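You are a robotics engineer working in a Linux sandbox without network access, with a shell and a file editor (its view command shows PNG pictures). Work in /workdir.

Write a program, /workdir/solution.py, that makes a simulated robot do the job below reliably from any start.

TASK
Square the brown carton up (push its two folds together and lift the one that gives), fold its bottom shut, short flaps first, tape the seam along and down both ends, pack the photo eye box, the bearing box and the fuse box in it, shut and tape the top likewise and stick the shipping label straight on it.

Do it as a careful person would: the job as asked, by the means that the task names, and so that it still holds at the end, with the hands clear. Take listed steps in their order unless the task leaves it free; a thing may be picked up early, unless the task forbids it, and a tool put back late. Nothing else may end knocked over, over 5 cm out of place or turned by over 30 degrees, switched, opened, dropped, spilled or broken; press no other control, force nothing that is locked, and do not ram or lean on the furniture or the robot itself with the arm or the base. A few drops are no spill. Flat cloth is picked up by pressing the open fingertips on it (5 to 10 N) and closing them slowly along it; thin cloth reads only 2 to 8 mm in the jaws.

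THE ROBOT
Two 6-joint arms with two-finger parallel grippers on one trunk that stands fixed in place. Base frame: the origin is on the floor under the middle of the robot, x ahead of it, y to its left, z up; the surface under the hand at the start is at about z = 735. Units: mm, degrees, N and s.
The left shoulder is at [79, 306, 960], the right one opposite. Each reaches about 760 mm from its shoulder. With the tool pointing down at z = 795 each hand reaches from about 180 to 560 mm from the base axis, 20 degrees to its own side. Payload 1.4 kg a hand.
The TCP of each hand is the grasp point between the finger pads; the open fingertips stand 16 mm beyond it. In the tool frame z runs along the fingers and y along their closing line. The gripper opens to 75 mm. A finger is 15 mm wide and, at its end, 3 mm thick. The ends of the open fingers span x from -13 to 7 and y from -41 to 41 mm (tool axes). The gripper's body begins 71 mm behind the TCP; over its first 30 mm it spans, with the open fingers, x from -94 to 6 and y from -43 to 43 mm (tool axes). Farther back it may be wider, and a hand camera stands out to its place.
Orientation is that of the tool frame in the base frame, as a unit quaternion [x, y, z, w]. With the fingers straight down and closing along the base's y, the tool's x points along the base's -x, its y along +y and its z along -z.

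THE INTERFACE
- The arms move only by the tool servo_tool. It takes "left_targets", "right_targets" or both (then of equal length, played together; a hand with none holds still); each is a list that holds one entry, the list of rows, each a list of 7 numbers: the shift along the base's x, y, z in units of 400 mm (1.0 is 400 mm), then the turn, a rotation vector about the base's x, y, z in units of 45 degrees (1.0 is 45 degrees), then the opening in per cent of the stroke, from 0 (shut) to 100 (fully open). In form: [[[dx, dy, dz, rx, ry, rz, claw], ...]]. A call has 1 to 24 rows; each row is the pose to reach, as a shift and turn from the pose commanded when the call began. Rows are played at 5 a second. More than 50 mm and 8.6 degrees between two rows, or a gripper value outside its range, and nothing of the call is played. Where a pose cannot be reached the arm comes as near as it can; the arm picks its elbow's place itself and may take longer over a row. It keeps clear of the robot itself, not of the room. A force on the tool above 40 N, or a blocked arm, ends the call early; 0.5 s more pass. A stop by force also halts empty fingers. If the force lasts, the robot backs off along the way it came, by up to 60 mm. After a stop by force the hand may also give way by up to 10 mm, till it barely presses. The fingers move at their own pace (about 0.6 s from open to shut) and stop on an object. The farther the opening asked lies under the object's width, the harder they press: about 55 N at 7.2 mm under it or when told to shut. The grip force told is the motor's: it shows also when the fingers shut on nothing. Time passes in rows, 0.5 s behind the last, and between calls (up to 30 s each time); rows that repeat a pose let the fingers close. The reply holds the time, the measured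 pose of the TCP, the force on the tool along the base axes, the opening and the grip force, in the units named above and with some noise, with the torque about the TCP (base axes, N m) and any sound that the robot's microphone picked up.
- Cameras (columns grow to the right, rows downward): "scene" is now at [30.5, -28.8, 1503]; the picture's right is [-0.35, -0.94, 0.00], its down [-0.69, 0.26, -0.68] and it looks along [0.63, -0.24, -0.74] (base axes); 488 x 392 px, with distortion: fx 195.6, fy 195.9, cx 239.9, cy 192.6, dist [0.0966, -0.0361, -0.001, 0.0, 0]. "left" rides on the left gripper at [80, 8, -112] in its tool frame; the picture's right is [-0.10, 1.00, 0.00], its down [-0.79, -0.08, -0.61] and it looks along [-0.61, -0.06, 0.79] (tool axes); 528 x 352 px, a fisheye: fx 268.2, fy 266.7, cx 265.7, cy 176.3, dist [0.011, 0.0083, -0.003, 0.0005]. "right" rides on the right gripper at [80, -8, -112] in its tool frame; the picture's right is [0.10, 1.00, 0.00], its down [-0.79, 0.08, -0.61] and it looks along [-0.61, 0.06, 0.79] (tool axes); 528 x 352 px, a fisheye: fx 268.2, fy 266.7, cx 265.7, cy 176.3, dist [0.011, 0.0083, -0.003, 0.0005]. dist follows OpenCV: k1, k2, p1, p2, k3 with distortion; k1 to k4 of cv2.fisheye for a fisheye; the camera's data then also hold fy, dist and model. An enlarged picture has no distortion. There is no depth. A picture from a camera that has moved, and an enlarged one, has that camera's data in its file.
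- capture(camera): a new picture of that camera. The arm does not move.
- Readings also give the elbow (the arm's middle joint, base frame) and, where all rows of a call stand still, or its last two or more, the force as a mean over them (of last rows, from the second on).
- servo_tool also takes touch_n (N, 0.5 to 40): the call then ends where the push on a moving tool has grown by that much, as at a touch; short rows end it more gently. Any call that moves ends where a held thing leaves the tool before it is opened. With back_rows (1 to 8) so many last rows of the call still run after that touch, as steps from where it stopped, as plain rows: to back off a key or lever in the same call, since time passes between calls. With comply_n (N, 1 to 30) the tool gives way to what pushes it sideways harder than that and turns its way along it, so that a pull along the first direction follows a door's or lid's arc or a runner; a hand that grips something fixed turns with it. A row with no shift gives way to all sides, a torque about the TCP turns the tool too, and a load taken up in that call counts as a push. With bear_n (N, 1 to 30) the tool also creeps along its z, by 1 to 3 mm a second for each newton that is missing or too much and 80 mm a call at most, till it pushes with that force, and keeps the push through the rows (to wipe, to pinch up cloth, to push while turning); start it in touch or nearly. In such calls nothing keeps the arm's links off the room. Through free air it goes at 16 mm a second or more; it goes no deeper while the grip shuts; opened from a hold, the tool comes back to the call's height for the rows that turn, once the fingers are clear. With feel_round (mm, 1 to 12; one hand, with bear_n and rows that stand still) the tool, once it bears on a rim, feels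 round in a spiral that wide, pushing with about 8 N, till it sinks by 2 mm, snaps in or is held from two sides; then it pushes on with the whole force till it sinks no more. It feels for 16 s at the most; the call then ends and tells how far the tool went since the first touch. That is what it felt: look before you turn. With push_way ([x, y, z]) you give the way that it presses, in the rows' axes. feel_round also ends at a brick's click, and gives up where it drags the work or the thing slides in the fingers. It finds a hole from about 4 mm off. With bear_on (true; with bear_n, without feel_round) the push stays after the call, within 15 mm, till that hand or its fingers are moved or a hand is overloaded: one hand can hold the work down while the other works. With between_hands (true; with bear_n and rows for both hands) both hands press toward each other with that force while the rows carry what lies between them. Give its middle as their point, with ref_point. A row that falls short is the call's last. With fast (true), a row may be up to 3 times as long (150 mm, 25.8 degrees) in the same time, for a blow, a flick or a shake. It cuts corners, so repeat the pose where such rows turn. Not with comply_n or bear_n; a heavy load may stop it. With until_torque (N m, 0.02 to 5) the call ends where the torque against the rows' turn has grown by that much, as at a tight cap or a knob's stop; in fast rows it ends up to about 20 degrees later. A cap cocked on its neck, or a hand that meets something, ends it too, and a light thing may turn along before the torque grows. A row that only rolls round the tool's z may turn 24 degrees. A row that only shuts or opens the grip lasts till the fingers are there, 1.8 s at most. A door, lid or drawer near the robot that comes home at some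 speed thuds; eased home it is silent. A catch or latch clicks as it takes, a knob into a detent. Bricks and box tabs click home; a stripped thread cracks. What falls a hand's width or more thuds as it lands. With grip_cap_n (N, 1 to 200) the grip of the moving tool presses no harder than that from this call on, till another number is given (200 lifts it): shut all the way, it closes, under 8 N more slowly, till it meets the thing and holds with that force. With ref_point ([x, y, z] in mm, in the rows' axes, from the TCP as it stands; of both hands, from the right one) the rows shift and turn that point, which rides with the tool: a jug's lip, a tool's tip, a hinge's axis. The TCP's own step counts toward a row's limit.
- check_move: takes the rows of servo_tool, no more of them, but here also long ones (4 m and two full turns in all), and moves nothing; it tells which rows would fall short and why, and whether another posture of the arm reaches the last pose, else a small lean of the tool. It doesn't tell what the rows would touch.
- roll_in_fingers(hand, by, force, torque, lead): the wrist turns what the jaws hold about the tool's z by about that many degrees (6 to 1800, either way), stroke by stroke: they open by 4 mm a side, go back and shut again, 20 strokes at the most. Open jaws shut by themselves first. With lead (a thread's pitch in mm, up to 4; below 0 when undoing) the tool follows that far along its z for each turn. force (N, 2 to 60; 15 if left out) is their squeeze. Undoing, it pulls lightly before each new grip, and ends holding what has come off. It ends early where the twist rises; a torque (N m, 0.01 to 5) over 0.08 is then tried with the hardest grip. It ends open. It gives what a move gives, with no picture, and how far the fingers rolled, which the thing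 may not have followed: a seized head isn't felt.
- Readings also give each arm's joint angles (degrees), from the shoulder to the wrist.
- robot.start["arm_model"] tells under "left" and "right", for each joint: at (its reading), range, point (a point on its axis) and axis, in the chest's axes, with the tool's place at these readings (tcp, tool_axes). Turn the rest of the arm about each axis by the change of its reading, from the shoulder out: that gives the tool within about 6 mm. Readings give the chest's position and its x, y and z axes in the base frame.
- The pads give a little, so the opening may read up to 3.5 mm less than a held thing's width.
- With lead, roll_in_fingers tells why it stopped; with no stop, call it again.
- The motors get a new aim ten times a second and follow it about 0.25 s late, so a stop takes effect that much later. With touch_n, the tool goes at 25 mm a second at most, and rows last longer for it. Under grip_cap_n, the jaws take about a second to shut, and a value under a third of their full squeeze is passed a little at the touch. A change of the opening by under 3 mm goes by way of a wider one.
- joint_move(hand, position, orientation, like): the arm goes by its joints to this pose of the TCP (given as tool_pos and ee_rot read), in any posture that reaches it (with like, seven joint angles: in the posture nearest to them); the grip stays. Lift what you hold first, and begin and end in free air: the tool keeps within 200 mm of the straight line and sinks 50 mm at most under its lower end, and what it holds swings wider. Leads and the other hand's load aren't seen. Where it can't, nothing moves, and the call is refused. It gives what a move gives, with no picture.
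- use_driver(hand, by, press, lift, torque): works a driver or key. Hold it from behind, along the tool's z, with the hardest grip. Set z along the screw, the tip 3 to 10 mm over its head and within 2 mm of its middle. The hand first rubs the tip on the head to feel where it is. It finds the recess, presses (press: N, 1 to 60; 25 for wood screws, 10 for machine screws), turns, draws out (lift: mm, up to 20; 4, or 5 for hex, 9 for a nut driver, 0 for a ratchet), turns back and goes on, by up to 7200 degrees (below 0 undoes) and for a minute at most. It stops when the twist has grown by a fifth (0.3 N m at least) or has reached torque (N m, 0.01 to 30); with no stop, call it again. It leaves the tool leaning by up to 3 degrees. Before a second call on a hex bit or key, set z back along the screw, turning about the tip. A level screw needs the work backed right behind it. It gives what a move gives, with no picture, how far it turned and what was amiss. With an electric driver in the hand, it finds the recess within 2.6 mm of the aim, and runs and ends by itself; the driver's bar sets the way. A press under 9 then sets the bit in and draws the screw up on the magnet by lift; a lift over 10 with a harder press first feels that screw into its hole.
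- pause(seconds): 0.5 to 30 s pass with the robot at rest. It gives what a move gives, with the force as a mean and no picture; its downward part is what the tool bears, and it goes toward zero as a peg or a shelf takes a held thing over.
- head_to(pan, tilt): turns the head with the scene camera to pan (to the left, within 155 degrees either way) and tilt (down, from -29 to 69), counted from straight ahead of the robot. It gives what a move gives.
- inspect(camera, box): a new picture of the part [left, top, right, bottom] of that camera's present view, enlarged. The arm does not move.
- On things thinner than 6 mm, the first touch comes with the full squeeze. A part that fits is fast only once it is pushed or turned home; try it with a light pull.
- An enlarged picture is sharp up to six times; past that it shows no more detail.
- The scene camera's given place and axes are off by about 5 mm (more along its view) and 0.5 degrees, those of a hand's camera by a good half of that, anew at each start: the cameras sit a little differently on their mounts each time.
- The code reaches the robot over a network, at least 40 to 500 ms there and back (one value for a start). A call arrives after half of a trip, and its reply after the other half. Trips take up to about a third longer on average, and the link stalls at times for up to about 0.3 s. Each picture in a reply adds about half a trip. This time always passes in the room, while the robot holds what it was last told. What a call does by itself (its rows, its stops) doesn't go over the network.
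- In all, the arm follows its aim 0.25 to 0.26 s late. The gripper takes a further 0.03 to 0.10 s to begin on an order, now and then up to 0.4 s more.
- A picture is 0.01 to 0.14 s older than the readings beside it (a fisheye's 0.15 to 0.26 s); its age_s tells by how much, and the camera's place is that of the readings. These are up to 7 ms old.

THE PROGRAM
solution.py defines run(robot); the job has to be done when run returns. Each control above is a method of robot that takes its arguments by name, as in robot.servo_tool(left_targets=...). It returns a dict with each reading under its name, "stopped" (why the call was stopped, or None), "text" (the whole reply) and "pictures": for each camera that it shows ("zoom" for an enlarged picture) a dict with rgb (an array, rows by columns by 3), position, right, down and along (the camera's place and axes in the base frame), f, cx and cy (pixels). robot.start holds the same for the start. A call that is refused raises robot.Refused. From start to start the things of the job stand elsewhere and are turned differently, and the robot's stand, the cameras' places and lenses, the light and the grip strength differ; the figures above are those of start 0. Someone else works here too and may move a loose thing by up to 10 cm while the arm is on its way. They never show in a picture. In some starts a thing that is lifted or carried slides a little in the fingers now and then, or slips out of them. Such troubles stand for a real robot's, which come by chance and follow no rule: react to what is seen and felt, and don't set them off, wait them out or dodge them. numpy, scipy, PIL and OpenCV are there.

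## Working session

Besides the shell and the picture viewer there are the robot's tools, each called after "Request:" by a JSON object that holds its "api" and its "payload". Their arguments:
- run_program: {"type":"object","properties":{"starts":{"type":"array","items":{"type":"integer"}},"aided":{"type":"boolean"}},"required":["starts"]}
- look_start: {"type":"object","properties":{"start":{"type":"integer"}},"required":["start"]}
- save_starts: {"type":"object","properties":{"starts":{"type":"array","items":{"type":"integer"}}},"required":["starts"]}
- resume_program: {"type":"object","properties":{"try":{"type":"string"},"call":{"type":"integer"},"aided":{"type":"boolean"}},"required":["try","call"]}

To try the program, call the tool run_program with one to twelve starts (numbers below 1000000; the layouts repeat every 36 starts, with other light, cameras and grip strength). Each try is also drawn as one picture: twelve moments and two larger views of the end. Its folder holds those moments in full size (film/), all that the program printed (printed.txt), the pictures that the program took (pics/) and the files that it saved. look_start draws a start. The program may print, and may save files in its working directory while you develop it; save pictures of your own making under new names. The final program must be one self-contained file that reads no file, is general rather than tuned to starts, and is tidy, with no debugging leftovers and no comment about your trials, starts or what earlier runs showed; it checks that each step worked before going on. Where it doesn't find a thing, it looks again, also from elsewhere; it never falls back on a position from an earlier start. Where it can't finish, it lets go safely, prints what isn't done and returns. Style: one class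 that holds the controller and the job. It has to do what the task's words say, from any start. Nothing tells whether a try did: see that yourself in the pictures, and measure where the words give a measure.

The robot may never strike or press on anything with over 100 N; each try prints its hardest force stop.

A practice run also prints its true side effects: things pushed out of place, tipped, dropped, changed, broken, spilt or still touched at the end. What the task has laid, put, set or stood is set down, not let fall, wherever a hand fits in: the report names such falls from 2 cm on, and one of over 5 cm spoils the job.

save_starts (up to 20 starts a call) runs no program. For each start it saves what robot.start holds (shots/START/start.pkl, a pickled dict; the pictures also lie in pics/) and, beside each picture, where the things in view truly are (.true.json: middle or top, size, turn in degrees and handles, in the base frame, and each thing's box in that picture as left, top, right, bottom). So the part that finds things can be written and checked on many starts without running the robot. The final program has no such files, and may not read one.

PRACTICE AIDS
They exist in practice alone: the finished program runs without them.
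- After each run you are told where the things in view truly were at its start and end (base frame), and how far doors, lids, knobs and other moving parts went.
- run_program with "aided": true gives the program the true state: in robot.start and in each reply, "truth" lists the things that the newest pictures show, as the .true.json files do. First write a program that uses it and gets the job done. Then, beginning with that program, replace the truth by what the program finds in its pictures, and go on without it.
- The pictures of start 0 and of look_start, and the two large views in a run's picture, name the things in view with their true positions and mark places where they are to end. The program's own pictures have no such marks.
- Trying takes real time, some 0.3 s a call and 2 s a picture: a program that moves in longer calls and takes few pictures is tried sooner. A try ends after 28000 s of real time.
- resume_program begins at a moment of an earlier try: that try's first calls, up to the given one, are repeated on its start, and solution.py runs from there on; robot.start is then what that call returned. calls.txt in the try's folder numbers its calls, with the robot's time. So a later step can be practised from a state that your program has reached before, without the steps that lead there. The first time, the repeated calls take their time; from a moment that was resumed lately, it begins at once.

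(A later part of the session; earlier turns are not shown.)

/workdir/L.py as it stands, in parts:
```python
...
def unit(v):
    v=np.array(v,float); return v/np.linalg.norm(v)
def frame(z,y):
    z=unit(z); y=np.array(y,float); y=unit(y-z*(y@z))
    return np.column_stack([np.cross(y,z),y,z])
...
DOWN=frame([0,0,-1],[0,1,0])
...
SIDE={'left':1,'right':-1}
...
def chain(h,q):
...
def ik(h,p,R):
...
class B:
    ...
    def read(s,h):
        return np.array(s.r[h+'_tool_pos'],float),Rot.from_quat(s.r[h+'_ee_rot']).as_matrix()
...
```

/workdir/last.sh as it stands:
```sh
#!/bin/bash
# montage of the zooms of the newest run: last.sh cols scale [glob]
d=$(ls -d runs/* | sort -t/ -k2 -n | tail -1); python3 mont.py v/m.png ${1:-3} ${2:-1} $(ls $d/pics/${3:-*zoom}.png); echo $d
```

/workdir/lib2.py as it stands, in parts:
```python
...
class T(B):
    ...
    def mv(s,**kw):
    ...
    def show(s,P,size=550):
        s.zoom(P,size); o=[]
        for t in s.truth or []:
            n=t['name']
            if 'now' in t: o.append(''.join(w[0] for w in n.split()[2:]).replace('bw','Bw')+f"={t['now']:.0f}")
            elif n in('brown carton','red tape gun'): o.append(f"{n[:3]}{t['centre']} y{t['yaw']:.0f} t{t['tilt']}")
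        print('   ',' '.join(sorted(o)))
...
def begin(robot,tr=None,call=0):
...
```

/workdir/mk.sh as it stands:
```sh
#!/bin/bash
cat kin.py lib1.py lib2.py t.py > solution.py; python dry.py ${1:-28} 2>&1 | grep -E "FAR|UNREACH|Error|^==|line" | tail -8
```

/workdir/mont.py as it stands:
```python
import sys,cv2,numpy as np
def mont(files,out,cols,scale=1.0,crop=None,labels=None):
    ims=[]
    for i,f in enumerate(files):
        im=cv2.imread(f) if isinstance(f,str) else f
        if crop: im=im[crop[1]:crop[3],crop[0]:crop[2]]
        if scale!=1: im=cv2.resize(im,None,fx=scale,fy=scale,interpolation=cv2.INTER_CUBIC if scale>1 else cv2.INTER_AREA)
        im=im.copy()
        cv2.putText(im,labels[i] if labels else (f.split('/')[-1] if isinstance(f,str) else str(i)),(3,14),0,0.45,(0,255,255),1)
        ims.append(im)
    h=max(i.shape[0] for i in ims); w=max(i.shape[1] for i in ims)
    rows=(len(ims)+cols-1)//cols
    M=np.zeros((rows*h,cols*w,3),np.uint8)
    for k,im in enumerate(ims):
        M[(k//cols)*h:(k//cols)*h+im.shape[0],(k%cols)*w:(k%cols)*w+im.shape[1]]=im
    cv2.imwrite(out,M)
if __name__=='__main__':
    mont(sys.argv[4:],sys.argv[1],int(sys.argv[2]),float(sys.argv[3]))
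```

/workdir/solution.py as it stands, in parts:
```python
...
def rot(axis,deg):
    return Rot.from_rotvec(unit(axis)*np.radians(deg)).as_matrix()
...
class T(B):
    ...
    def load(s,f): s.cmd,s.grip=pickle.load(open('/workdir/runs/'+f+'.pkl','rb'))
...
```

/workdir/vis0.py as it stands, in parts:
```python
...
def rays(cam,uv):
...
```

View /workdir/v/m.png

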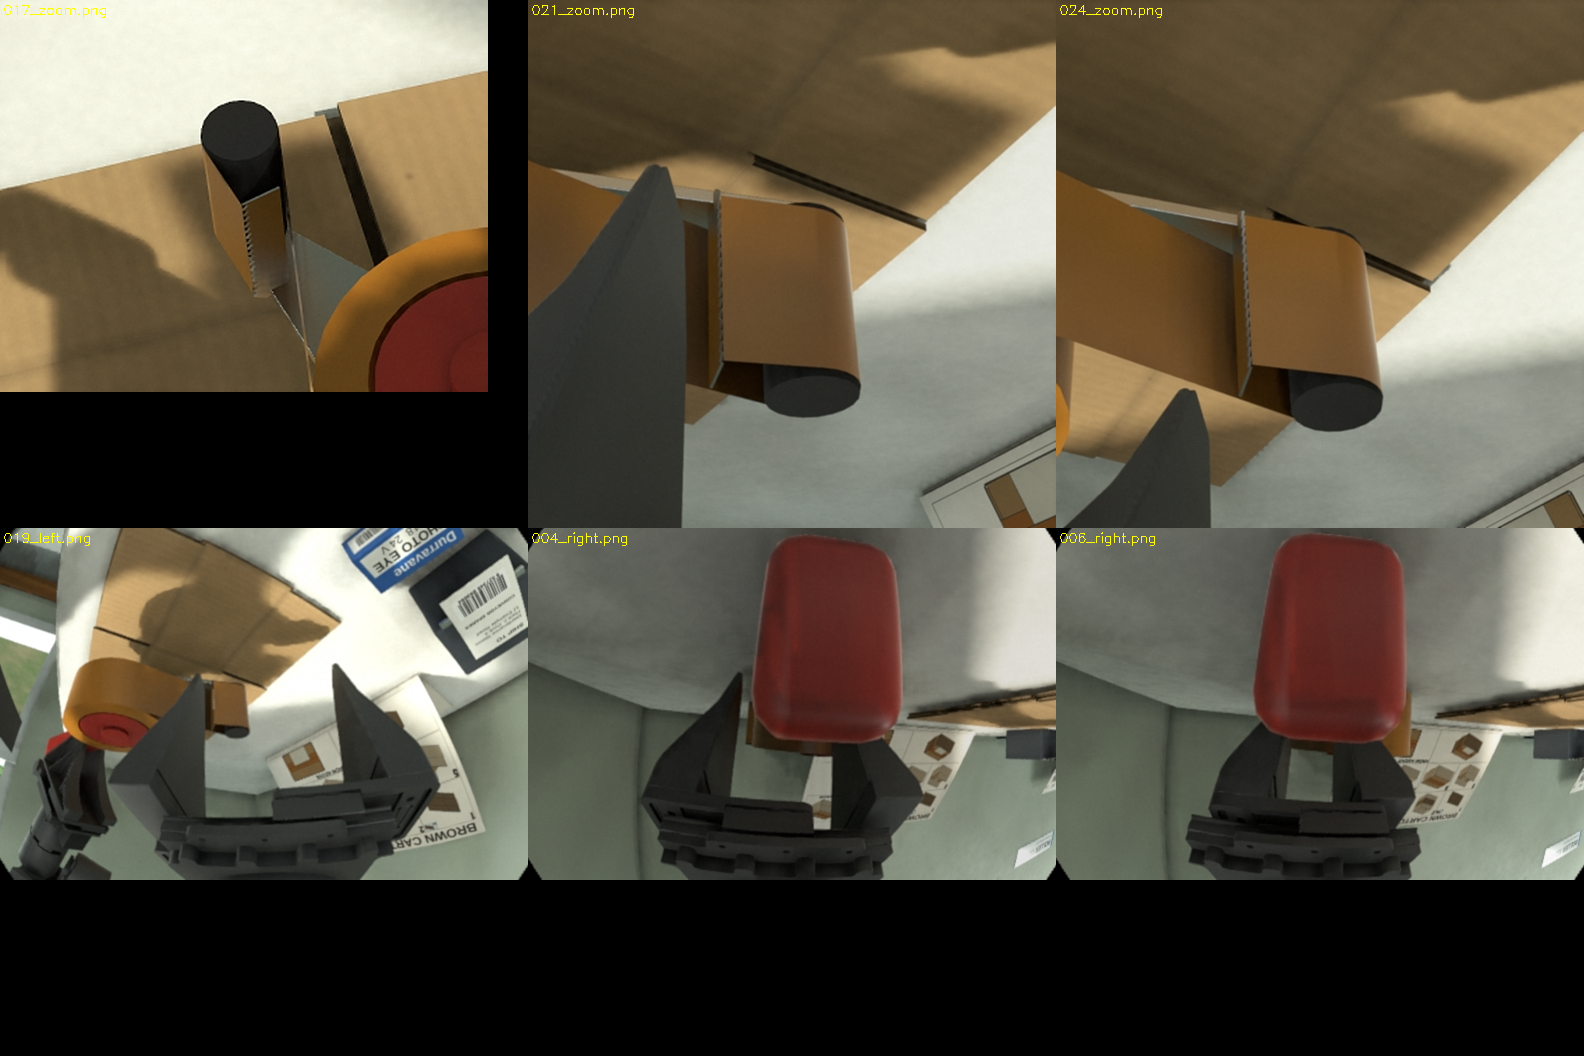

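```bash
cd /workdir
cat > a6.py <<'E'
from vis0 import *
import json
c=json.load(open('runs/017_start28/pics/017_zoom.json')); print({k:v for k,v in c.items()})
im=cv2.imread('runs/017_start28/pics/017_zoom.png')
c['position']=c.get('position',c.get('pos'))
def on(uv,z):
    d=rays(c,np.array([uv],float))[0]; return np.array(c['position'])+d*(z-c['position'][2])/d[2]
z=846+26-12
o=on((240,131),z)
for n,uv,dz in (('rim l',(201,134),0),('rim r',(279,130),0),('blade tip',(244,204),0),('blade tip-2',(244,204),-2),('blade base',(279,187),0),('hub',(500,385),12)):
    v=(on(uv,z+dz)-o)@rot(Z,54); print(n,v,np.hypot(*v[:2]),np.degrees(np.arctan2(v[1],v[0])))
E
python a6.py; sed -n '/^def run/,$p' runs/013_start28/solution.py; sed -n '/^def run/,$p' runs/014_start28/solution.py; tail -12 runs/013_start28/printed.txt; ls runs/013_start28/pics
```

```text
{'position': [23.7, -18.2, 1490.2], 'right': [-0.2515, -0.9679, 0.0], 'down': [-0.8117, 0.2109, -0.5446], 'along': [0.5271, -0.137, -0.8387], 'f': 2425.5, 'cx': 285.3, 'cy': 228.4, 'age_s': 0.037}
rim l [11.1  5.6  0. ] 12.438686415444787 26.8189070125048
rim r [-11.4  -4.9   0. ] 12.411447963720494 -156.767252478203
blade tip [-11.6  25.4   0. ] 27.909356306661067 114.57803950361264
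blade tip-2 [-11.1  24.2  -2. ] 26.58163910470751 114.64718020994776
blade base [-19.4  15.4   0. ] 24.816881019462997 141.50797626128784
hub [-108.    64.2   12. ] 125.58788269456844 149.2678125287435
def run(robot):
    b=begin(robot,None,6); b.load('009_start28/a')
    C=np.array([411,-150,800.])
    RL=rot(X,-28)@DOWN; RR=rot(X,28)@DOWN
    zr=741
    b.mv(left=([411,-8,737],RL),right=([411,-396,zr],RR),hold=2,step=8)
    b.mv(left=([411,-18,736.5],RL),right=([411,-383,743],RR),hold=2,step=4)
    A=np.array([411,-17.5,736.5]); Bh=np.array([411,-235,738.5])
    def at(th,f,r=148):
        P=Bh+r*np.array([0,-np.cos(np.radians(th)),np.sin(np.radians(th))]); u=unit(A-P)
        return (A,rot(X,-28-max(0,th-45)*.4)@DOWN,0,-u*f-Z),(P,rot(X,28+min(th,60)*.25)@DOWN,0,u*f+.5*Z)
    def do(*l):
        w=[at(*a) for a in l]; b.mv(left=[x[0] for x in w],right=[x[1] for x in w],hold=2,step=10)
    do((1,5),(2,10));do((4,16));b.show(C);do((6,20));b.show(C)
    do((12,14),(20,8));b.show(C)
    do((30,5),(45,4),(60,3));b.show(C)
    do((75,3),(90,3));b.show(C);b.mark()
    b.mv(left=([411,10,737],),right=([411,-330,890],),step=10,hold=5);b.show(C)
    b.end()
def run(robot):
    b=begin(robot,'013_start28',22)
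    C=np.array([411,-110,800.])
    RL=rot(Y,-38)@rot(Z,-90)@DOWN
    b.mv(left=[([400,20,860],),([230,0,860],rot(Y,-25)@rot(Z,-60)@DOWN),([250,-150,790],RL),([294,-150,750],)],right=([411,-385,810],rot(X,40)@DOWN),hold=1)
    b.mv(left=([294,-150,738],RL,0,[0,0,-8]),step=8,hold=2)
    Bh=np.array([411,-235,738.5])
    def at(th,r=135,f=2.5):
        c,s=np.cos(np.radians(th)),np.sin(np.radians(th)); n=np.array([0,s,c])
        return (Bh+r*np.array([0,-c,s])-n*4,rot(X,np.interp(th,[30,90,150],[60,45,5]))@DOWN,0,n*f)
    b.show(C)
    for top,back in ((115,50),(135,60),(150,70),(165,80)):
        b.mv(right=[at(t) for t in range(top-70,top+1,10)],step=15,hold=2); b.show(C)
        b.mv(right=[at(t,f=0) for t in range(top,back-1,-10)],step=15,hold=2); b.show(C); b.mark()
    b.end()
    Bw=175 bbf=0 bro[412.0, -124.0, 737.0] y-91 t0 btf=0 ftf=0 lbf=0 ltf=0 lw=5 rbf=-0 red[440.0, -536.0, 764.0] y10 t0 rw=5
20s l [414.6 -22.1 738.9] e[ 4. -5.  2.] F[ 3. 19. -0.] w0 r [ 403.8 -377.7  755.6] e[-7.  5.  2.] F[ -0. -19.   1.] w0
    Bw=173 bbf=0 bro[412.0, -125.0, 737.0] y-91 t0 btf=0 ftf=0 lbf=0 ltf=0 lw=7 rbf=-0 red[440.0, -536.0, 764.0] y10 t0 rw=7
23s l [413.8 -18.2 737.4] e[ 3. -1.  1.] F[ 2.  7. -2.] w0 r [ 403.9 -377.5  784.9] e[-7. -3. -4.] F[-2. -7.  0.] w0
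    Bw=168 bbf=0 bro[411.0, -125.0, 741.0] y-91 t2 btf=0 fbf=0 ftf=0 lbf=0 ltf=0 lw=12 rbf=-0 rw=12
26s l [413.8 -11.2 735.7] e[ 3.  6. -1.] F[-1.  3.  0.] w0 r [ 414.1 -316.4  864.1] e[ 3. -7. -3.] F[ 3. -5.  1.] w0
    Bw=126 bbf=0 bro[415.0, -121.0, 739.0] y-90 t1 btf=0 fbf=0 ftf=0 lbf=0 ltf=0 lw=54 rbf=-0 rw=54
28s l [414.7 -18.4 740.2] e[ 4. -1.  4.] F[0. 2. 2.] w0 r [ 410.5 -231.2  890.1] e[-1.  4.  4.] F[ 1. -3.  1.] w0
    Bw=86 bbf=0 bro[413.0, -128.0, 740.0] y-91 t2 btf=0 ftf=0 lbf=0 ltf=0 lw=94 rbf=-0 rtf=-0 rw=94
== call 20 
32s l [414.4   2.8 743. ] e[ 3. -7.  6.] F[-1. -1.  1.] w0 r [ 411.2 -328.9  891.6] e[0. 1. 2.] F[-0.  1.  0.] w0
    Bw=144 bbf=0 bro[412.0, -125.0, 737.0] y-90 t0 btf=0 fbf=0 ftf=0 lbf=0 ltf=0 lw=36 rbf=-0 rw=36
015_scene.json
015_scene.png
016_zoom.json
016_zoom.png
018_zoom.json
018_zoom.png
020_zoom.json
020_zoom.png
023_zoom.json
023_zoom.png
025_zoom.json
025_zoom.png
028_zoom.json
028_zoom.png
```

```bash
cd /workdir && python mont.py v/m.png 3 1 runs/013_start28/pics/02[358]_zoom.png; ls runs/013_start28 runs/013_start28/film
```

```text
runs/013_start28:
calls.txt
film
film.png
pics
printed.txt
solution.py
states.pkl

runs/013_start28/film:
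00_9s.png
01_9s.png
02_14s.png
03_14s.png
04_18s.png
05_18s.png
06_26s.png
07_26s.png
08_32s.png
09_32s.png
10_33s.png
11_33s.png
```

View /workdir/v/m.png

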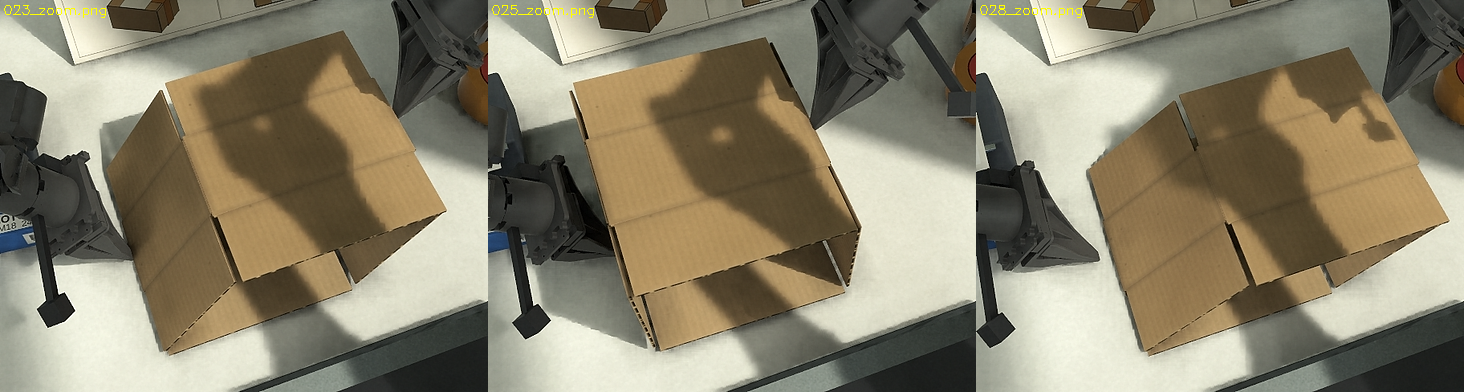

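```bash
cd /workdir && cat > t.py <<'E'
def run(robot):
    b=begin(robot,'013_start28',20)
    C=np.array([411,-110,800.])
    A=np.array([411,-18,737]); Bh=np.array([411,-238,738.5])
    RL=rot(X,-62)@DOWN
    def at(th,f,r=146,el=None):
        c,s=np.cos(np.radians(th)),np.sin(np.radians(th)); n=np.array([0,s,c])
        P=Bh+r*np.array([0,-c,s])-n*1; u=unit(A-P) if el is None else np.array([0,np.cos(np.radians(el)),-np.sin(np.radians(el))])
        return (P,rot(X,np.interp(th,[30,90,150],[45,43,10]))@DOWN,0,u*f)
    b.mv(left=(A,RL,0,[0,-3,-1.5]),right=at(95,4),hold=1,step=10)
    b.mv(right=[at(t,4) for t in (105,115)],hold=2,step=10); b.show(C)
    b.mv(right=[at(t,4) for t in (122,)],hold=2,step=10); b.show(C); b.mark()
    b.mv(left=(A+[0,110,10],),right=at(122,4,el=70),hold=1); b.show(C)
    b.mv(right=[at(t,4,el=75) for t in (130,140)],hold=2,step=10); b.show(C); b.mark()
    b.mv(right=[at(t,0) for t in range(130,50,-10)],hold=5,step=15); b.show(C); b.mark()
    b.end()
E
./mk.sh
```

```text
== call 26 
== call 30 
== call 32 
```

Request:
{"api": "resume_program", "payload": {"try": "013_start28", "call": 20, "aided": true}}

```text
start 28: the program ran to its end; ended at 43 s after 12 calls; force stops 0; side effects: eye pack is still touched; picture: runs/018_start28/film.png
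truly, at the start (base frame, mm): brown carton middle [411.0, -125.0, 737.0], turned -90.0 degrees; photo eye box middle [493.0, 99.0, 754.0], turned -95.0 degrees; brown carton inside top [366.0, -125.0, 813.0], turned -90.0 degrees; bearing box middle [540.0, 239.0, 750.0], turned 59.0 degrees; fuse box middle [364.0, 247.0, 748.0], turned 115.0 degrees; shipping label middle [586.0, 125.0, 810.0], turned -90.0 degrees; brown carton left bottom flap middle [326.0, -90.0, 743.0], turned to 0.0 degrees (shut 90.0, open 0.0); brown carton front bottom flap middle [322.0, -125.0, 737.0], turned to 0.0 degrees (shut 90.0, open 0.0); brown carton left wall middle [411.0, -90.0, 743.0], turned to 2.0 degrees (shut 90.0, open 0.0); brown carton back bottom flap middle [322.0, -275.0, 746.0], turned to 0.0 degrees (shut 90.0, open 0.0); brown carton left top flap middle [496.0, -90.0, 743.0], turned to 0.0 degrees (shut 90.0, open 0.0); brown carton back wall middle [411.0, -275.0, 746.0], turned to 178.0 degrees (shut 90.0, open 0.0); brown carton front top flap middle [500.0, -125.0, 737.0], turned to 0.0 degrees (shut 90.0, open 0.0); brown carton back top flap middle [500.0, -275.0, 746.0], turned to 0.0 degrees (shut 90.0, open 0.0); label feeder middle [612.0, 125.0, 772.0], turned -90.0 degrees
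truly, at the end (base frame, mm): brown carton middle [419.0, -119.0, 737.0], turned -92.0 degrees; photo eye box middle [505.0, 190.0, 754.0], turned -104.0 degrees; brown carton inside top [374.0, -117.0, 813.0], turned -92.0 degrees; bearing box middle [546.0, 260.0, 750.0], turned 61.0 degrees; fuse box middle [364.0, 247.0, 748.0], turned 115.0 degrees; shipping label middle [586.0, 125.0, 810.0], turned -90.0 degrees; brown carton right wall middle [414.0, -236.0, 813.0], turned to 86.2 degrees (shut 90.0, open 0.0); brown carton left wall middle [423.0, -12.0, 814.0], turned to 86.2 degrees (shut 90.0, open 0.0); brown carton right top flap middle [498.0, -239.0, 813.0], turned to -0.0 degrees (shut 90.0, open 0.0); brown carton left bottom flap middle [338.0, -8.0, 814.0], turned to 0.0 degrees (shut 90.0, open 0.0); brown carton right bottom flap middle [329.0, -232.0, 813.0], turned to -0.0 degrees (shut 90.0, open 0.0); brown carton left top flap middle [508.0, -16.0, 814.0], turned to 0.0 degrees (shut 90.0, open 0.0); brown carton back wall middle [418.0, -129.0, 890.0], turned to 93.8 degrees (shut 90.0, open 0.0); label feeder middle [612.0, 125.0, 772.0], turned -90.0 degrees; brown carton back top flap middle [507.0, -133.0, 890.0], turned to 0.0 degrees (shut 90.0, open 0.0); brown carton back bottom flap middle [330.0, -125.0, 890.0], turned to 0.0 degrees (shut 90.0, open 0.0)
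truly, parts that move: brown carton left bottom flap turns from 90 (shut) to 0 (open) degrees: 0 at the start, 0 to 0 on the way, 0 at the end; brown carton front bottom flap turns from 90 (shut) to 0 (open) degrees: 0 at the start, 0 to 0.1 on the way, 0.1 at the end; brown carton left wall turns from 90 (shut) to 0 (open) degrees: 2 at the start, 2 to 135 on the way, 86.2 at the end; brown carton back bottom flap turns from 90 (shut) to 0 (open) degrees: 0 at the start, 0 to 0 on the way, 0 at the end; brown carton left top flap turns from 90 (shut) to 0 (open) degrees: 0 at the start, 0 to 0 on the way, 0 at the end; brown carton back wall turns from 90 (shut) to 0 (open) degrees: 178 at the start, 45 to 178 on the way, 93.8 at the end; brown carton front top flap turns from 90 (shut) to 0 (open) degrees: 0 at the start, 0 to 0.1 on the way, 0.1 at the end; brown carton back top flap turns from 90 (shut) to 0 (open) degrees: 0 at the start, 0 to 0 on the way, 0 at the end
30s l [425.2 -28.4 762.1] e[ 14. -10.  25.] F[-2.  3.  8.] w0 r [ 410.1 -218.5  887.7] e[-1.  8.  4.] F[ 2. -2.  2.] w0
32s r [ 411.8 -170.4  871.2] e[ 1.  7. -0.] F[ 2. -1.  1.] w0
    Bw=52 bbf=0 bro[418.0, -136.0, 753.0] y-94 t9 btf=0 fbf=0 lbf=0 ltf=0 lw=128 rbf=-0 rtf=-0 rw=128
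34s r [ 411.  -155.8  862.3] e[ 0.  6. -1.] F[-1. -0.  1.] w0
    Bw=45 bbf=0 bro[418.0, -136.0, 754.0] y-94 t8 btf=0 fbf=0 lbf=0 ltf=0 lw=135 rbf=-0 rtf=-0 rw=135
== call 26 
35s l [418.9  80.4 765.6] e[  8. -12.  19.] F[-0. -2.  5.] w0 r [ 411.4 -157.7  860.8] e[ 0.  4. -2.] F[0. 2. 3.] w0
    Bw=54 bbf=0 bro[416.0, -131.0, 737.0] y-93 t0 btf=0 fbf=0 lbf=0 ltf=0 lw=126 rbf=-0 rtf=-0 rw=126
38s r [ 412.3 -131.   839.5] e[ 1. -4.  6.] F[-2. -4.  6.] w0
    Bw=45 bbf=0 bro[418.0, -120.0, 737.0] y-93 t0 btf=0 fbf=0 lbf=0 ltf=0 lw=135 rbf=-0 rtf=-0 rw=135
== call 30 
43s r [ 411.2 -310.4  866.6] e[0. 2. 2.] F[-2.  1.  0.] w0
    Bw=94 bbf=0 bro[419.0, -119.0, 737.0] y-92 t0 btf=0 lbf=0 ltf=0 lw=86 rbf=-0 rtf=-0 rw=86
== call 32
```

```bash
cd /workdir && ./last.sh 3 0.8
```

```text
runs/018_start28
```

View /workdir/v/m.png

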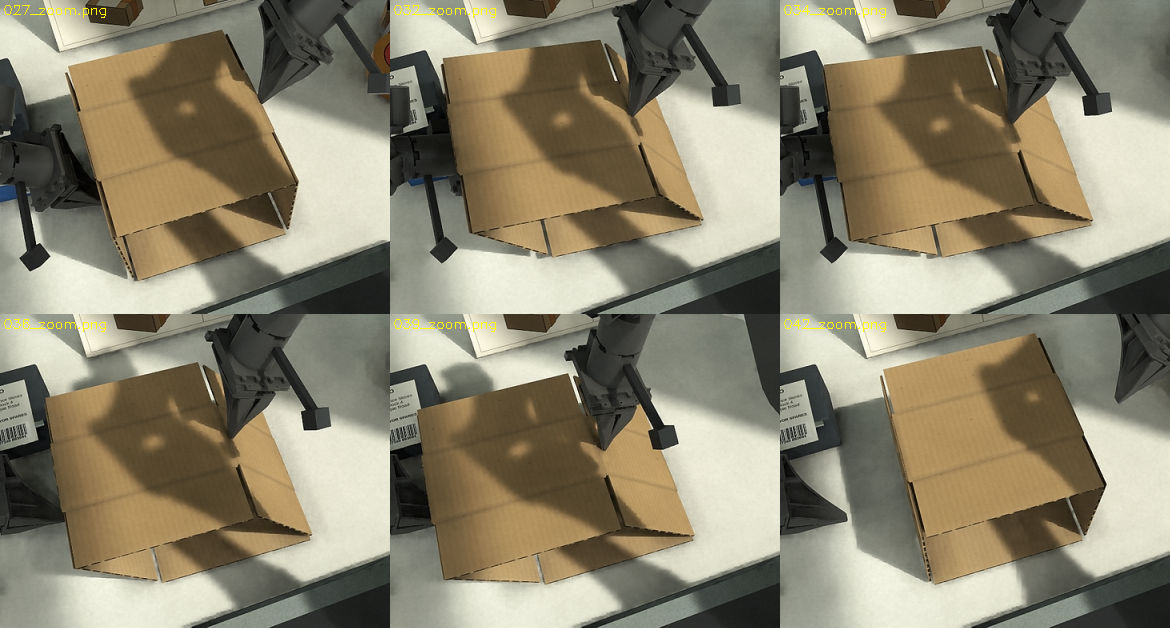

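```bash
cd /workdir
cat > a7.py <<'E'
from L import *
import itertools
def gunR(d,th):
    c,s=np.cos(np.radians(th)),np.sin(np.radians(th)); gx=-(c*d+s*Z); gy=-s*d+c*Z
    return np.column_stack([gx,gy,np.cross(gx,gy)])
def tool(roller,d,th,a,gxp):
    G=gunR(d,th); return roller+G@(np.array([gxp,-18,-2])-[141.5,-50.5,0]),G@rot(Y,-a)@DOWN
def margin(c,psi,top,a,gxp,h='right',det=False):
    d=rot(Z,psi)@X; C=np.array([c[0],c[1],top]); m=[]
    for s,z,th in ((-140,-50,85),(-125,12,85),(0,12,80),(125,12,45),(125,-50,45),(130,-55,70)):
        q,mm=ik(h,*tool(C+d*s+Z*z,d,th,a,gxp)); m.append(mm)
        if det: print(s,z,th,q,round(mm),tool(C+d*s+Z*z,d,th,a,gxp)[0])
    return min(m)
if __name__=='__main__':
  for a in (15,30,45,55):
    for c in ((350,-100),(420,-100),(490,-100),(350,-220),(420,-220),(490,-220)):
        print(a,c,' '.join(f"{psi}:{min(margin(c,psi,t,a,-50) for t in (843,915)):.0f}" for psi in range(-180,180,15) if min(margin(c,psi,t,a,-50) for t in (843,915))>-12))
E
python a7.py
```

```text
15 (350, -100) 
15 (420, -100) -180:-9
15 (490, -100) 
15 (350, -220) 
15 (420, -220) 165:-9
15 (490, -220) 
30 (350, -100) 
30 (420, -100) -180:-12
30 (490, -100) 
30 (350, -220) 
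30 (420, -220) 
30 (490, -220) 
45 (350, -100) 
45 (420, -100) 
45 (490, -100) 
45 (350, -220) 
45 (420, -220) 
45 (490, -220) 
55 (350, -100) 
55 (420, -100) 
55 (490, -100) 
55 (350, -220) 
55 (420, -220) 
55 (490, -220) 
```

```bash
cd /workdir && cat > a8.py <<'E'
from a7 import *
for a,psi in ((15,180),(45,180),(45,-135),(45,135),(15,135),(15,-90),(45,-90),(15,90)):
    print('a',a,'psi',psi); margin((420,-150),psi,880,a,-50,det=True)
E
python a8.py
```

```text
a 15 psi 180
-140 -50 85 [-2.2 74.6 13.8 95.  75.  81.4] -7 [ 575.7 -148.  1023.6]
-125 12 85 [ -2.3  67.6  13.8 102.2  75.   81.1] -14 [ 560.7 -148.  1085.6]
0 12 80 [-3.2 20.8 93.5 67.7 75.2 77.6] 13 [ 418.8 -148.  1086.2]
125 12 45 [ -9.3 -35.4 150.8  57.   79.4  51.7] 9 [ 182.6 -148.  1050.4]
125 -50 45 [ -9.3 -27.1 162.7  36.9  79.4  51.7] 9 [ 182.6 -148.   988.4]
130 -55 70 [ -5.9  -7.9 143.   47.5  75.9  66.8] 12 [ 255.  -148.  1016.1]
a 45 psi 180
-140 -50 85 [ 0.4 65.1 13.8 95.8 45.  90.5] -8 [ 575.7 -148.  1023.6]
-125 12 85 [  0.4  58.5  13.8 102.3  45.   90.5] -15 [ 560.7 -148.  1085.6]
0 12 80 [ 0.5 13.  84.6 71.8 44.9 90.8] 16 [ 418.8 -148.  1086.2]
125 12 45 [  3.1 -67.5 147.7  52.8  42.8  93. ] 21 [ 182.6 -148.  1050.4]
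125 -50 45 [  3.1 -74.8 162.3  45.5  42.8  93. ] 13 [ 182.6 -148.   988.4]
130 -55 70 [  1.1 -30.1 138.9  50.2  44.6  91.5] 26 [ 255.  -148.  1016.1]
a 45 psi -135
-140 -50 85 [ 14.9  70.   13.8 119.4  40.   49.3] -60 [ 528.7  -38.5 1023.6]
-125 12 85 [ 14.1  64.5  13.8 125.5  39.7  48.4] -66 [ 518.1  -49.1 1085.6]
0 12 80 [  4.4  59.4  13.8 134.6  38.1  35.5] -47 [ 417.7 -149.5 1086.2]
125 12 45 [-33.1  20.1  94.8 114.8  39.4 -26.4] -27 [ 250.7 -316.5 1050.4]
125 -50 45 [-33.1  24.2 103.8 101.7  39.4 -26.4] -14 [ 250.7 -316.5  988.4]
130 -55 70 [-15.6  25.6  87.6 103.6  33.9   9.4] -16 [ 301.9 -265.2 1016.1]
a 45 psi 135
-140 -50 85 [ -9.2  12.5 101.8  32.3  32.5 133.7] -16 [ 531.5 -258.7 1023.6]
-125 12 85 [ -7.8   8.8  92.2  44.9  31.7 135.1] -17 [ 520.9 -248.1 1085.6]
0 12 80 [ 13.3 -15.8 117.1  35.   15.5 150.4] -32 [ 420.5 -147.7 1086.2]
125 12 45 [ 80.1  -9.6 123.6  35.7 -54.6 179.7] -62 [ 253.5   19.3 1050.4]
125 -50 45 [ 80.1  -5.  134.5  20.2 -54.6 179.7] -62 [253.5  19.3 988.4]
130 -55 70 [ 57.1 -22.  138.2  19.9 -22.7 174.6] -57 [ 304.8  -31.9 1016.1]
a 15 psi 135
-140 -50 85 [-12.9  16.4 125.7 -26.3  53.8 153.5] -35 [ 531.5 -258.7 1023.6]
-125 12 85 [-11.6   6.5 121.8 -13.2  52.6 154.4] -36 [ 520.9 -248.1 1085.6]
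0 12 80 [  7.3 -17.7 145.3 -19.8  33.7 159.5] -42 [ 420.5 -147.7 1086.2]
125 12 45 [ 70.1 -20.2 157.8 -34.7 -35.1 141.5] -24 [ 253.5   19.3 1050.4]
125 -50 45 [ 70.1  -1.6 165.5 -60.9 -35.1 141.5] -24 [253.5  19.3 988.4]
130 -55 70 [ 50.  -17.8 165.9 -43.9  -9.9 161.9] -44 [ 304.8  -31.9 1016.1]
a 15 psi -90
-140 -50 85 [ 30.   82.6  13.8 156.3  30.1   3.7] -76 [ 418.     5.7 1023.6]
-125 12 85 [ 28.7  77.3  13.8 161.8  29.    3.3] -78 [ 418.    -9.3 1085.6]
0 12 80 [ 15.7  76.3  13.8 164.4  17.7  -5.5] -76 [ 418.  -151.2 1086.2]
125 12 45 [ -9.4  80.   13.8 165.7   1.3 -45.8] -78 [ 418.  -387.4 1050.4]
125 -50 45 [ -9.4  85.9  13.8 159.8   1.3 -45.8] -72 [ 418.  -387.4  988.4]
130 -55 70 [ -1.6  82.7  13.8 159.4   3.5 -19.8] -71 [ 418.  -315.  1016.1]
a 45 psi -90
-140 -50 85 [ 30.5  71.4  13.8 134.2  24.3  19.6] -66 [ 418.     5.7 1023.6]
-125 12 85 [ 29.2  66.2  13.8 139.9  23.5  18.5] -74 [ 418.    -9.3 1085.6]
0 12 80 [ 14.8  64.4  13.8 144.9  17.4   3.7] -57 [ 418.  -151.2 1086.2]
125 12 45 [-16.3  71.6  13.8 153.2  16.3 -45. ] -65 [ 418.  -387.4 1050.4]
125 -50 45 [-16.3  77.4  13.8 147.5  16.3 -45. ] -59 [ 418.  -387.4  988.4]
130 -55 70 [ -5.   71.   13.8 142.8  10.3 -17.9] -55 [ 418.  -315.  1016.1]
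a 15 psi 90
-140 -50 85 [ -1.7 -20.7 164.9 -39.3   0.4 174.7] -57 [ 422.  -305.7 1023.6]
-125 12 85 [  2.8 -32.3 154.1 -16.7  -4.  175.9] -58 [ 422.  -290.7 1085.6]
0 12 80 [  38.5  -17.2  144.6  -18.   -39.6 -177.8] -60 [ 422.  -148.8 1086.2]
125 12 45 [ 63.9  27.1 100.4  -2.4 -71.4 167.7] -50 [ 422.    87.4 1050.4]
125 -50 45 [ 63.9  33.8 105.8 -14.6 -71.4 167.7] -50 [422.   87.4 988.4]
130 -55 70 [  58.9   19.   123.1  -22.1  -60.8 -174. ] -56 [ 422.    15.  1016.1]
```

```bash
cd /workdir && cat > a8.py <<'E'
from a7 import *
POSES=((-140,-50,70),(-125,-5,68),(-110,12,60),(0,12,50),(125,12,42),(125,-50,42),(125,-55,70))
def margin(c,psi,top,a,gxp,h='right',det=False):
    d=rot(Z,psi)@X; C=np.array([c[0],c[1],top]); m=[]
    for s,z,th in POSES:
        p,R=tool(C+d*s+Z*z,d,th,a,gxp); q,mm=ik(h,p,R); m.append(mm)
        if det: print(s,z,th,q,round(mm),p,'wrist',chain(h,q)[2][3],'elbow',chain(h,q)[2][2])
    return min(m)
if __name__=='__main__':
  for a in (20,35,50):
    print('a',a)
    for x in (350,400,450,500,550):
        o=[]
        for y in (0,-75,-150,-225,-300):
            m={psi:min(margin((x,y),psi,t,a,-45) for t in (843,915)) for psi in range(140,240,5)}
            ok=[p for p in m if m[p]>5]; b=max(m,key=m.get)
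            o.append(f"{b}:{m[b]:3.0f} [{ok[0] if ok else '   '},{ok[-1] if ok else '   '}]")
        print(x,' | '.join(o))
  margin((420,-150),190,915,45,-45,det=True);margin((420,-150),190,843,45,-45,det=True)
E
python a8.py
```

```text
a 20
350 205:  4 [   ,   ] | 195:  2 [   ,   ] | 180:-28 [   ,   ] | 150:-33 [   ,   ] | 180:-35 [   ,   ]
400 200:  3 [   ,   ] | 195: 11 [195,195] | 180:  0 [   ,   ] | 165: -6 [   ,   ] | 155:-20 [   ,   ]
450 190:  2 [   ,   ] | 190: -0 [   ,   ] | 180:  4 [   ,   ] | 170:  6 [170,170] | 160:  7 [160,160]
500 185: -8 [   ,   ] | 180:  2 [   ,   ] | 175:  3 [   ,   ] | 170:  0 [   ,   ] | 160:  4 [   ,   ]
550 175:-18 [   ,   ] | 175:-10 [   ,   ] | 170: -5 [   ,   ] | 160: -1 [   ,   ] | 155: -1 [   ,   ]
a 35
350 210:  6 [210,210] | 195:  1 [   ,   ] | 210:-33 [   ,   ] | 160:-26 [   ,   ] | 140:-14 [   ,   ]
400 200:  1 [   ,   ] | 195:  4 [   ,   ] | 180: -1 [   ,   ] | 170:-20 [   ,   ] | 155:-22 [   ,   ]
450 190: -0 [   ,   ] | 190:  1 [   ,   ] | 185:  6 [185,185] | 175:  6 [175,175] | 160:  3 [   ,   ]
500 180: -7 [   ,   ] | 180: -2 [   ,   ] | 175:  0 [   ,   ] | 170:  2 [   ,   ] | 160:  2 [   ,   ]
550 175:-17 [   ,   ] | 170: -8 [   ,   ] | 165: -3 [   ,   ] | 160:  1 [   ,   ] | 150:  2 [   ,   ]
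a 50
350 210:  6 [210,210] | 200: -6 [   ,   ] | 215:-31 [   ,   ] | 155:-22 [   ,   ] | 140:-25 [   ,   ]
400 195:  1 [   ,   ] | 200:  7 [200,200] | 185:  6 [185,185] | 170:-19 [   ,   ] | 155:-26 [   ,   ]
450 185: -4 [   ,   ] | 185:  1 [   ,   ] | 185:  6 [185,185] | 175:  7 [175,175] | 165:  8 [165,165]
500 180:-11 [   ,   ] | 175: -3 [   ,   ] | 170:  1 [   ,   ] | 170:  1 [   ,   ] | 160:  3 [   ,   ]
550 170:-18 [   ,   ] | 170:-14 [   ,   ] | 165: -7 [   ,   ] | 160: -5 [   ,   ] | 150: -1 [   ,   ]
-140 -50 70 [ 2.3 42.7 49.5 75.5 47.1 79.4] 12 [ 524.8 -129.5 1051.4] wrist [ 505.7 -281.7 1204.9] elbow [ 258.8 -291.8 1154.1]
-125 -5 68 [ 1.9 37.2 48.8 80.  47.5 78.9] 8 [ 503.6 -133.2 1095.1] wrist [ 479.7 -285.9 1247.1] elbow [ 239.6 -294.  1170.2]
-110 12 60 [ 0.9 20.3 74.1 64.5 49.  77.9] 24 [ 463.9 -140.2 1104.8] wrist [ 420.4 -294.6 1248.7] elbow [ 171.6 -298.3 1207.6]
0 12 50 [ -5.  -14.4 116.3  52.8  53.2  70.7] 35 [ 326.1 -164.5 1090.8] wrist [ 265.6 -317.9 1223.9] elbow [  14.5 -296.  1215.7]
125 12 42 [-29.6 -38.7 133.   91.2  61.6  26.3] -3 [ 181.5 -190.  1075.9] wrist [ 150.1 -351.1 1207.5] elbow [ -66.3 -228.4 1165.9]
125 -50 42 [-29.6 -39.5 147.4  77.6  61.6  26.3] 10 [ 181.5 -190.  1013.9] wrist [ 150.1 -351.1 1145.5] elbow [ -68.7 -227.  1163.7]
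125 -55 70 [ -7.7 -15.7 122.3  72.   48.3  64.5] 16 [ 263.8 -175.5 1046.4] wrist [ 258.8 -326.9 1201.6] elbow [   9.1 -293.1 1214.2]
-140 -50 70 [ 2.3 41.5 67.9 58.3 47.1 79.4] 28 [ 524.8 -129.5  979.4] wrist [ 505.7 -281.7 1132.9] elbow [ 254.8 -292.  1157.7]
-125 -5 68 [ 1.9 34.  70.6 61.4 47.5 78.9] 27 [ 503.6 -133.2 1023.1] wrist [ 479.7 -285.9 1175.1] elbow [ 227.6 -294.4 1178.8]
-110 12 60 [ 0.9 20.  90.9 47.9 49.  77.9] 39 [ 463.9 -140.2 1032.8] wrist [ 420.4 -294.6 1176.7] elbow [ 170.2 -298.3 1208.1]
0 12 50 [ -5.  -12.5 131.4  35.8  53.2  70.7] 35 [ 326.1 -164.5 1018.8] wrist [ 265.6 -317.9 1151.9] elbow [  23.1 -296.8 1217.8]
125 12 42 [-29.6 -39.2 149.6  75.1  61.6  26.3] 13 [ 181.5 -190.  1003.9] wrist [ 150.1 -351.1 1135.5] elbow [ -67.8 -227.5 1164.5]
125 -50 42 [-29.6 -33.2 162.2  56.5  61.6  26.3] 13 [ 181.5 -190.   941.9] wrist [ 150.1 -351.1 1073.5] elbow [ -48.4 -238.5 1180.8]
125 -55 70 [ -7.7 -12.2 136.5  54.4  48.3  64.5] 34 [ 263.8 -175.5  974.4] wrist [ 258.8 -326.9 1129.6] elbow [  24.7 -295.2 1218.1]
```

```bash
cd /workdir && cat > a9.py <<'E'
from L import *
def pose(h,C,yaw,w,gam,lam,cam):
    Rz=rot(Z,yaw); n=-SIDE[h]*Rz@Y; e=Rz@X
    l=e*np.cos(np.radians(lam))-Z*np.sin(np.radians(lam))
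    z=n*np.cos(np.radians(gam))+l*np.sin(np.radians(gam))
    x=cam*(n*np.sin(np.radians(gam))-l*np.cos(np.radians(gam)))
    R=frame(z,np.cross(z,x))
    return C-n*w-z*16,R
if __name__=='__main__':
 for w,gam in ((113,35),(78,35),(78,45)):
  print('w',w,'gam',gam)
  for x in (350,420,490):
    o=[]
    for y in (-50,-150,-250):
        s=''
        for h in SIDE:
            ok=[l for l in range(-30,150,5) if ik(h,*pose(h,np.array([x,y,830.]),y*.1,w,gam,l,1))[1]>4]
            ok2=[l for l in range(-30,150,5) if ik(h,*pose(h,np.array([x,y,830.]),y*.1,w,gam,l,-1))[1]>4]
            s+=f" {h[0]} {(ok[0],ok[-1]) if ok else '-'} {(ok2[0],ok2[-1]) if ok2 else '-'}"
        o.append(f"{s:50s}")
    print(x,'|'.join(o))
E
python a9.py
```

```text
w 113 gam 35
350  l (30, 145) (35, 135) r (30, 145) (50, 140)      | l (20, 135) (25, 125) r (20, 145) (55, 135)      | l (0, 105) (10, 95) r (15, 135) (100, 125)       
420  l (20, 130) (25, 120) r (25, 135) (30, 125)      | l (5, 115) (15, 105) r (20, 135) (30, 125)       | l (-15, 80) (0, 80) r (15, 130) (25, 120)        
490  l (10, 115) (15, 105) r (15, 120) (25, 115)      | l (-5, 90) (5, 85) r (15, 125) (25, 120)         | l (-20, 45) (-15, 60) r (15, 120) (25, 115)      
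w 78 gam 35
350  l (30, 145) (35, 140) r (40, 145) (50, 145)      | l (20, 135) (25, 125) r (30, 145) (60, 140)      | l (-5, 105) (10, 95) r (15, 145) (50, 130)       
420  l (20, 135) (25, 125) r (25, 140) (35, 130)      | l (5, 120) (15, 105) r (25, 140) (35, 130)       | l (-20, 80) (0, 80) r (20, 135) (35, 125)        
490  l (5, 120) (15, 110) r (15, 125) (25, 120)       | l (-10, 90) (5, 85) r (20, 130) (30, 120)        | l (-20, 45) (-20, 60) r (20, 125) (25, 120)      
w 78 gam 45
350  l (30, 140) (30, 135) r (40, 145) (50, 140)      | l (20, 130) (20, 120) r (45, 145) (60, 135)      | l (0, 100) (10, 90) r (25, 140) (55, 130)        
420  l (20, 125) (25, 120) r (30, 135) (30, 125)      | l (10, 110) (15, 100) r (30, 135) (35, 130)      | l (-10, 80) (0, 75) r (25, 130) (40, 125)        
490  l (10, 110) (15, 105) r (20, 120) (25, 115)      | l (0, 85) (5, 85) r (25, 125) (25, 120)          | l (-30, 55) (-15, 60) r (20, 125) (30, 120)      
```

```bash
cd /workdir
cat >> lib2.py <<'E'
def cosd(a): return np.cos(np.radians(a))
def sind(a): return np.sin(np.radians(a))
def squeeze(h,C,yaw,w,lam,f,g=65,gam=35,lift=0):
    Rz=rot(Z,yaw); n=-SIDE[h]*Rz@Y; l=Rz@X*cosd(lam)-Z*sind(lam)
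    z=n*cosd(gam)+l*sind(gam); x=n*sind(gam)-l*cosd(gam)
    return (np.array(C)-n*w,frame(z,np.cross(z,x)),g,n*f+Z*lift)
def both(b,ways,**kw): return b.mv(left=[w('left') for w in ways],right=[w('right') for w in ways],**kw)
E
cat > t.py <<'E'
def run(robot):
    b=begin(robot,'018_start28',32)
    C=np.array([419,-121,813.4]); yaw=-2
    b.mv(left=([419,70,850],rot(X,-50)@DOWN),right=([411,-310,870],),hold=0)
    S=lambda *a,**k:(lambda h:squeeze(h,*a,**k))
    both(b,[S(C+[0,0,30],yaw,160,22,0),S(C,yaw,130,22,0)],hold=1)
    both(b,[S(C,yaw,116,22,0),S(C,yaw,115,22,7)],hold=2,step=8); b.show(C); b.mark()
    def at(a): return S([C[0],C[1],735+8+78.4*cosd(a)+126*sind(a)],yaw,115,22+a,7,lift=.6)
    both(b,[at(a) for a in range(0,46,5)],hold=1,step=15); b.show(C+[0,0,60])
    both(b,[at(a) for a in range(50,91,5)],hold=1,step=15); b.show(C+[0,0,60])
    C[2]=861
    both(b,[S(C,yaw,115,112,7),S(C,yaw,115,112,0),S(C,yaw,150,100,0)],hold=1,step=10); b.show(C+[0,0,60]); b.mark()
    b.end()
E
./mk.sh
```

```text
UNREACHABLE left 9 [405.9  19.9 829.4] [ -21.4   55.   136.7  -89.6  -36.8 -100. ]
  File "/workdir/dry.py", line 26, in <module>
  File "/workdir/solution.py", line 202, in run
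  File "/workdir/solution.py", line 196, in both
  File "/workdir/solution.py", line 161, in mv
  File "/workdir/solution.py", line 98, in path
    j=int(np.argmin(m)); print('UNREACHABLE',h,j,rows[h][j][0],ik(h,*rows[h][j][:2])[0]); raise RuntimeError('reach')
RuntimeError: reach
```

```bash
cd /workdir && python - <<'E'
s=open('t.py').read()
s=s.replace("[S(C+[0,0,30],yaw,160,22,0),S(C,yaw,130,22,0)]","[S(C+[0,0,30],yaw,160,50,0),S(C,yaw,130,28,0)]").replace(",22,",",28,").replace("22+a","28+a*.95").replace("112","113.5")
open('t.py','w').write(s)
E
./mk.sh
```

```text
UNREACHABLE left 9 [404.4 -12.5 922.5] [ -23.4   26.6  123.   -16.   -48.5 -117.5]
  File "/workdir/dry.py", line 26, in <module>
  File "/workdir/solution.py", line 205, in run
  File "/workdir/solution.py", line 196, in both
  File "/workdir/solution.py", line 161, in mv
  File "/workdir/solution.py", line 98, in path
    j=int(np.argmin(m)); print('UNREACHABLE',h,j,rows[h][j][0],ik(h,*rows[h][j][:2])[0]); raise RuntimeError('reach')
RuntimeError: reach
```

```bash
cd /workdir && cat > a10.py <<'E'
from a9 import *
import itertools
cs=lambda a:np.cos(np.radians(a)); sn=lambda a:np.sin(np.radians(a))
def best(x,y,yaw,w=115,rng=80):
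    T={}
    for h in SIDE:
        T[h]=max((min(ik(h,*pose(h,np.array([x,y,743+78*cs(a)+126*sn(a)]),yaw,w,g,l0+a*rng/90,c))[1] for a in (0,30,60,90)),g,c,l0) for g in (25,35,45) for c in (1,-1) for l0 in (10,20,30,40) if not(g==45 and c<0))
    return T
for x in (340,400,460):
    for y in (-30,-120,-210):
        for yaw in (0,-15,-30):
            T=best(x,y,yaw); print(x,y,yaw,*[f"{h[0]} m{T[h][0]:.0f} g{T[h][1]} c{T[h][2]} l{T[h][3]}" for h in T],end=' | ')
        print()
E
python a10.py
```

```text
340 -30 0 l m11 g45 c1 l40 r m18 g25 c1 l40 | 340 -30 -15 l m19 g35 c1 l30 r m-20 g25 c1 l40 | 340 -30 -30 l m11 g35 c1 l10 r m-20 g35 c-1 l40 | 
340 -120 0 l m14 g35 c-1 l40 r m16 g45 c1 l30 | 340 -120 -15 l m20 g25 c-1 l40 r m14 g25 c1 l40 | 340 -120 -30 l m14 g35 c1 l10 r m-26 g25 c1 l40 | 
340 -210 0 l m25 g35 c-1 l40 r m11 g45 c1 l20 | 340 -210 -15 l m20 g25 c-1 l40 r m16 g45 c1 l30 | 340 -210 -30 l m20 g25 c1 l10 r m15 g25 c1 l40 | 
400 -30 0 l m18 g35 c-1 l40 r m21 g35 c1 l30 | 400 -30 -15 l m18 g35 c1 l20 r m4 g45 c1 l40 | 400 -30 -30 l m1 g45 c1 l10 r m-6 g35 c-1 l40 | 
400 -120 0 l m23 g35 c-1 l40 r m17 g45 c1 l20 | 400 -120 -15 l m22 g25 c1 l30 r m19 g35 c1 l40 | 400 -120 -30 l m4 g45 c1 l10 r m-16 g25 c1 l40 | 
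400 -210 0 l m31 g35 c-1 l40 r m8 g45 c1 l10 | 400 -210 -15 l m14 g35 c-1 l20 r m18 g45 c1 l20 | 400 -210 -30 l m-10 g35 c1 l10 r m15 g25 c1 l40 | 
460 -30 0 l m18 g35 c1 l30 r m19 g25 c1 l20 | 460 -30 -15 l m16 g35 c1 l10 r m16 g35 c-1 l40 | 460 -30 -30 l m-19 g45 c1 l10 r m7 g35 c-1 l40 | 
460 -120 0 l m20 g25 c-1 l40 r m13 g35 c1 l10 | 460 -120 -15 l m21 g25 c1 l10 r m20 g25 c1 l30 | 460 -120 -30 l m-26 g45 c1 l10 r m4 g45 c1 l40 | 
460 -210 0 l m24 g25 c-1 l40 r m8 g45 c1 l10 | 460 -210 -15 l m13 g25 c-1 l10 r m17 g35 c1 l20 | 460 -210 -30 l m-38 g45 c1 l10 r m22 g35 c1 l40 | 
```

```bash
cd /workdir && python - <<'E'
s=open('lib2.py').read()
s=s.replace("""    Rz=rot(Z,yaw); n=-SIDE[h]*Rz@Y; l=""","""    gam,cam,l0={'left':(32,-1,35),'right':(35,1,28)}[h]; lam=lam+l0
    Rz=rot(Z,yaw); n=-SIDE[h]*Rz@Y; l=""").replace("x=n*sind(gam)-l*cosd(gam)","x=cam*(n*sind(gam)-l*cosd(gam))")
open('lib2.py','w').write(s)
s=open('t.py').read()
s=s.replace(",28,",",0,").replace("160,50,0","160,20,0").replace("28+a*.95","a*.92").replace("113.5","83").replace("150,100,0","150,70,0")
open('t.py','w').write(s)
E
./mk.sh
```

```text
== call 37 
== call 43 
```

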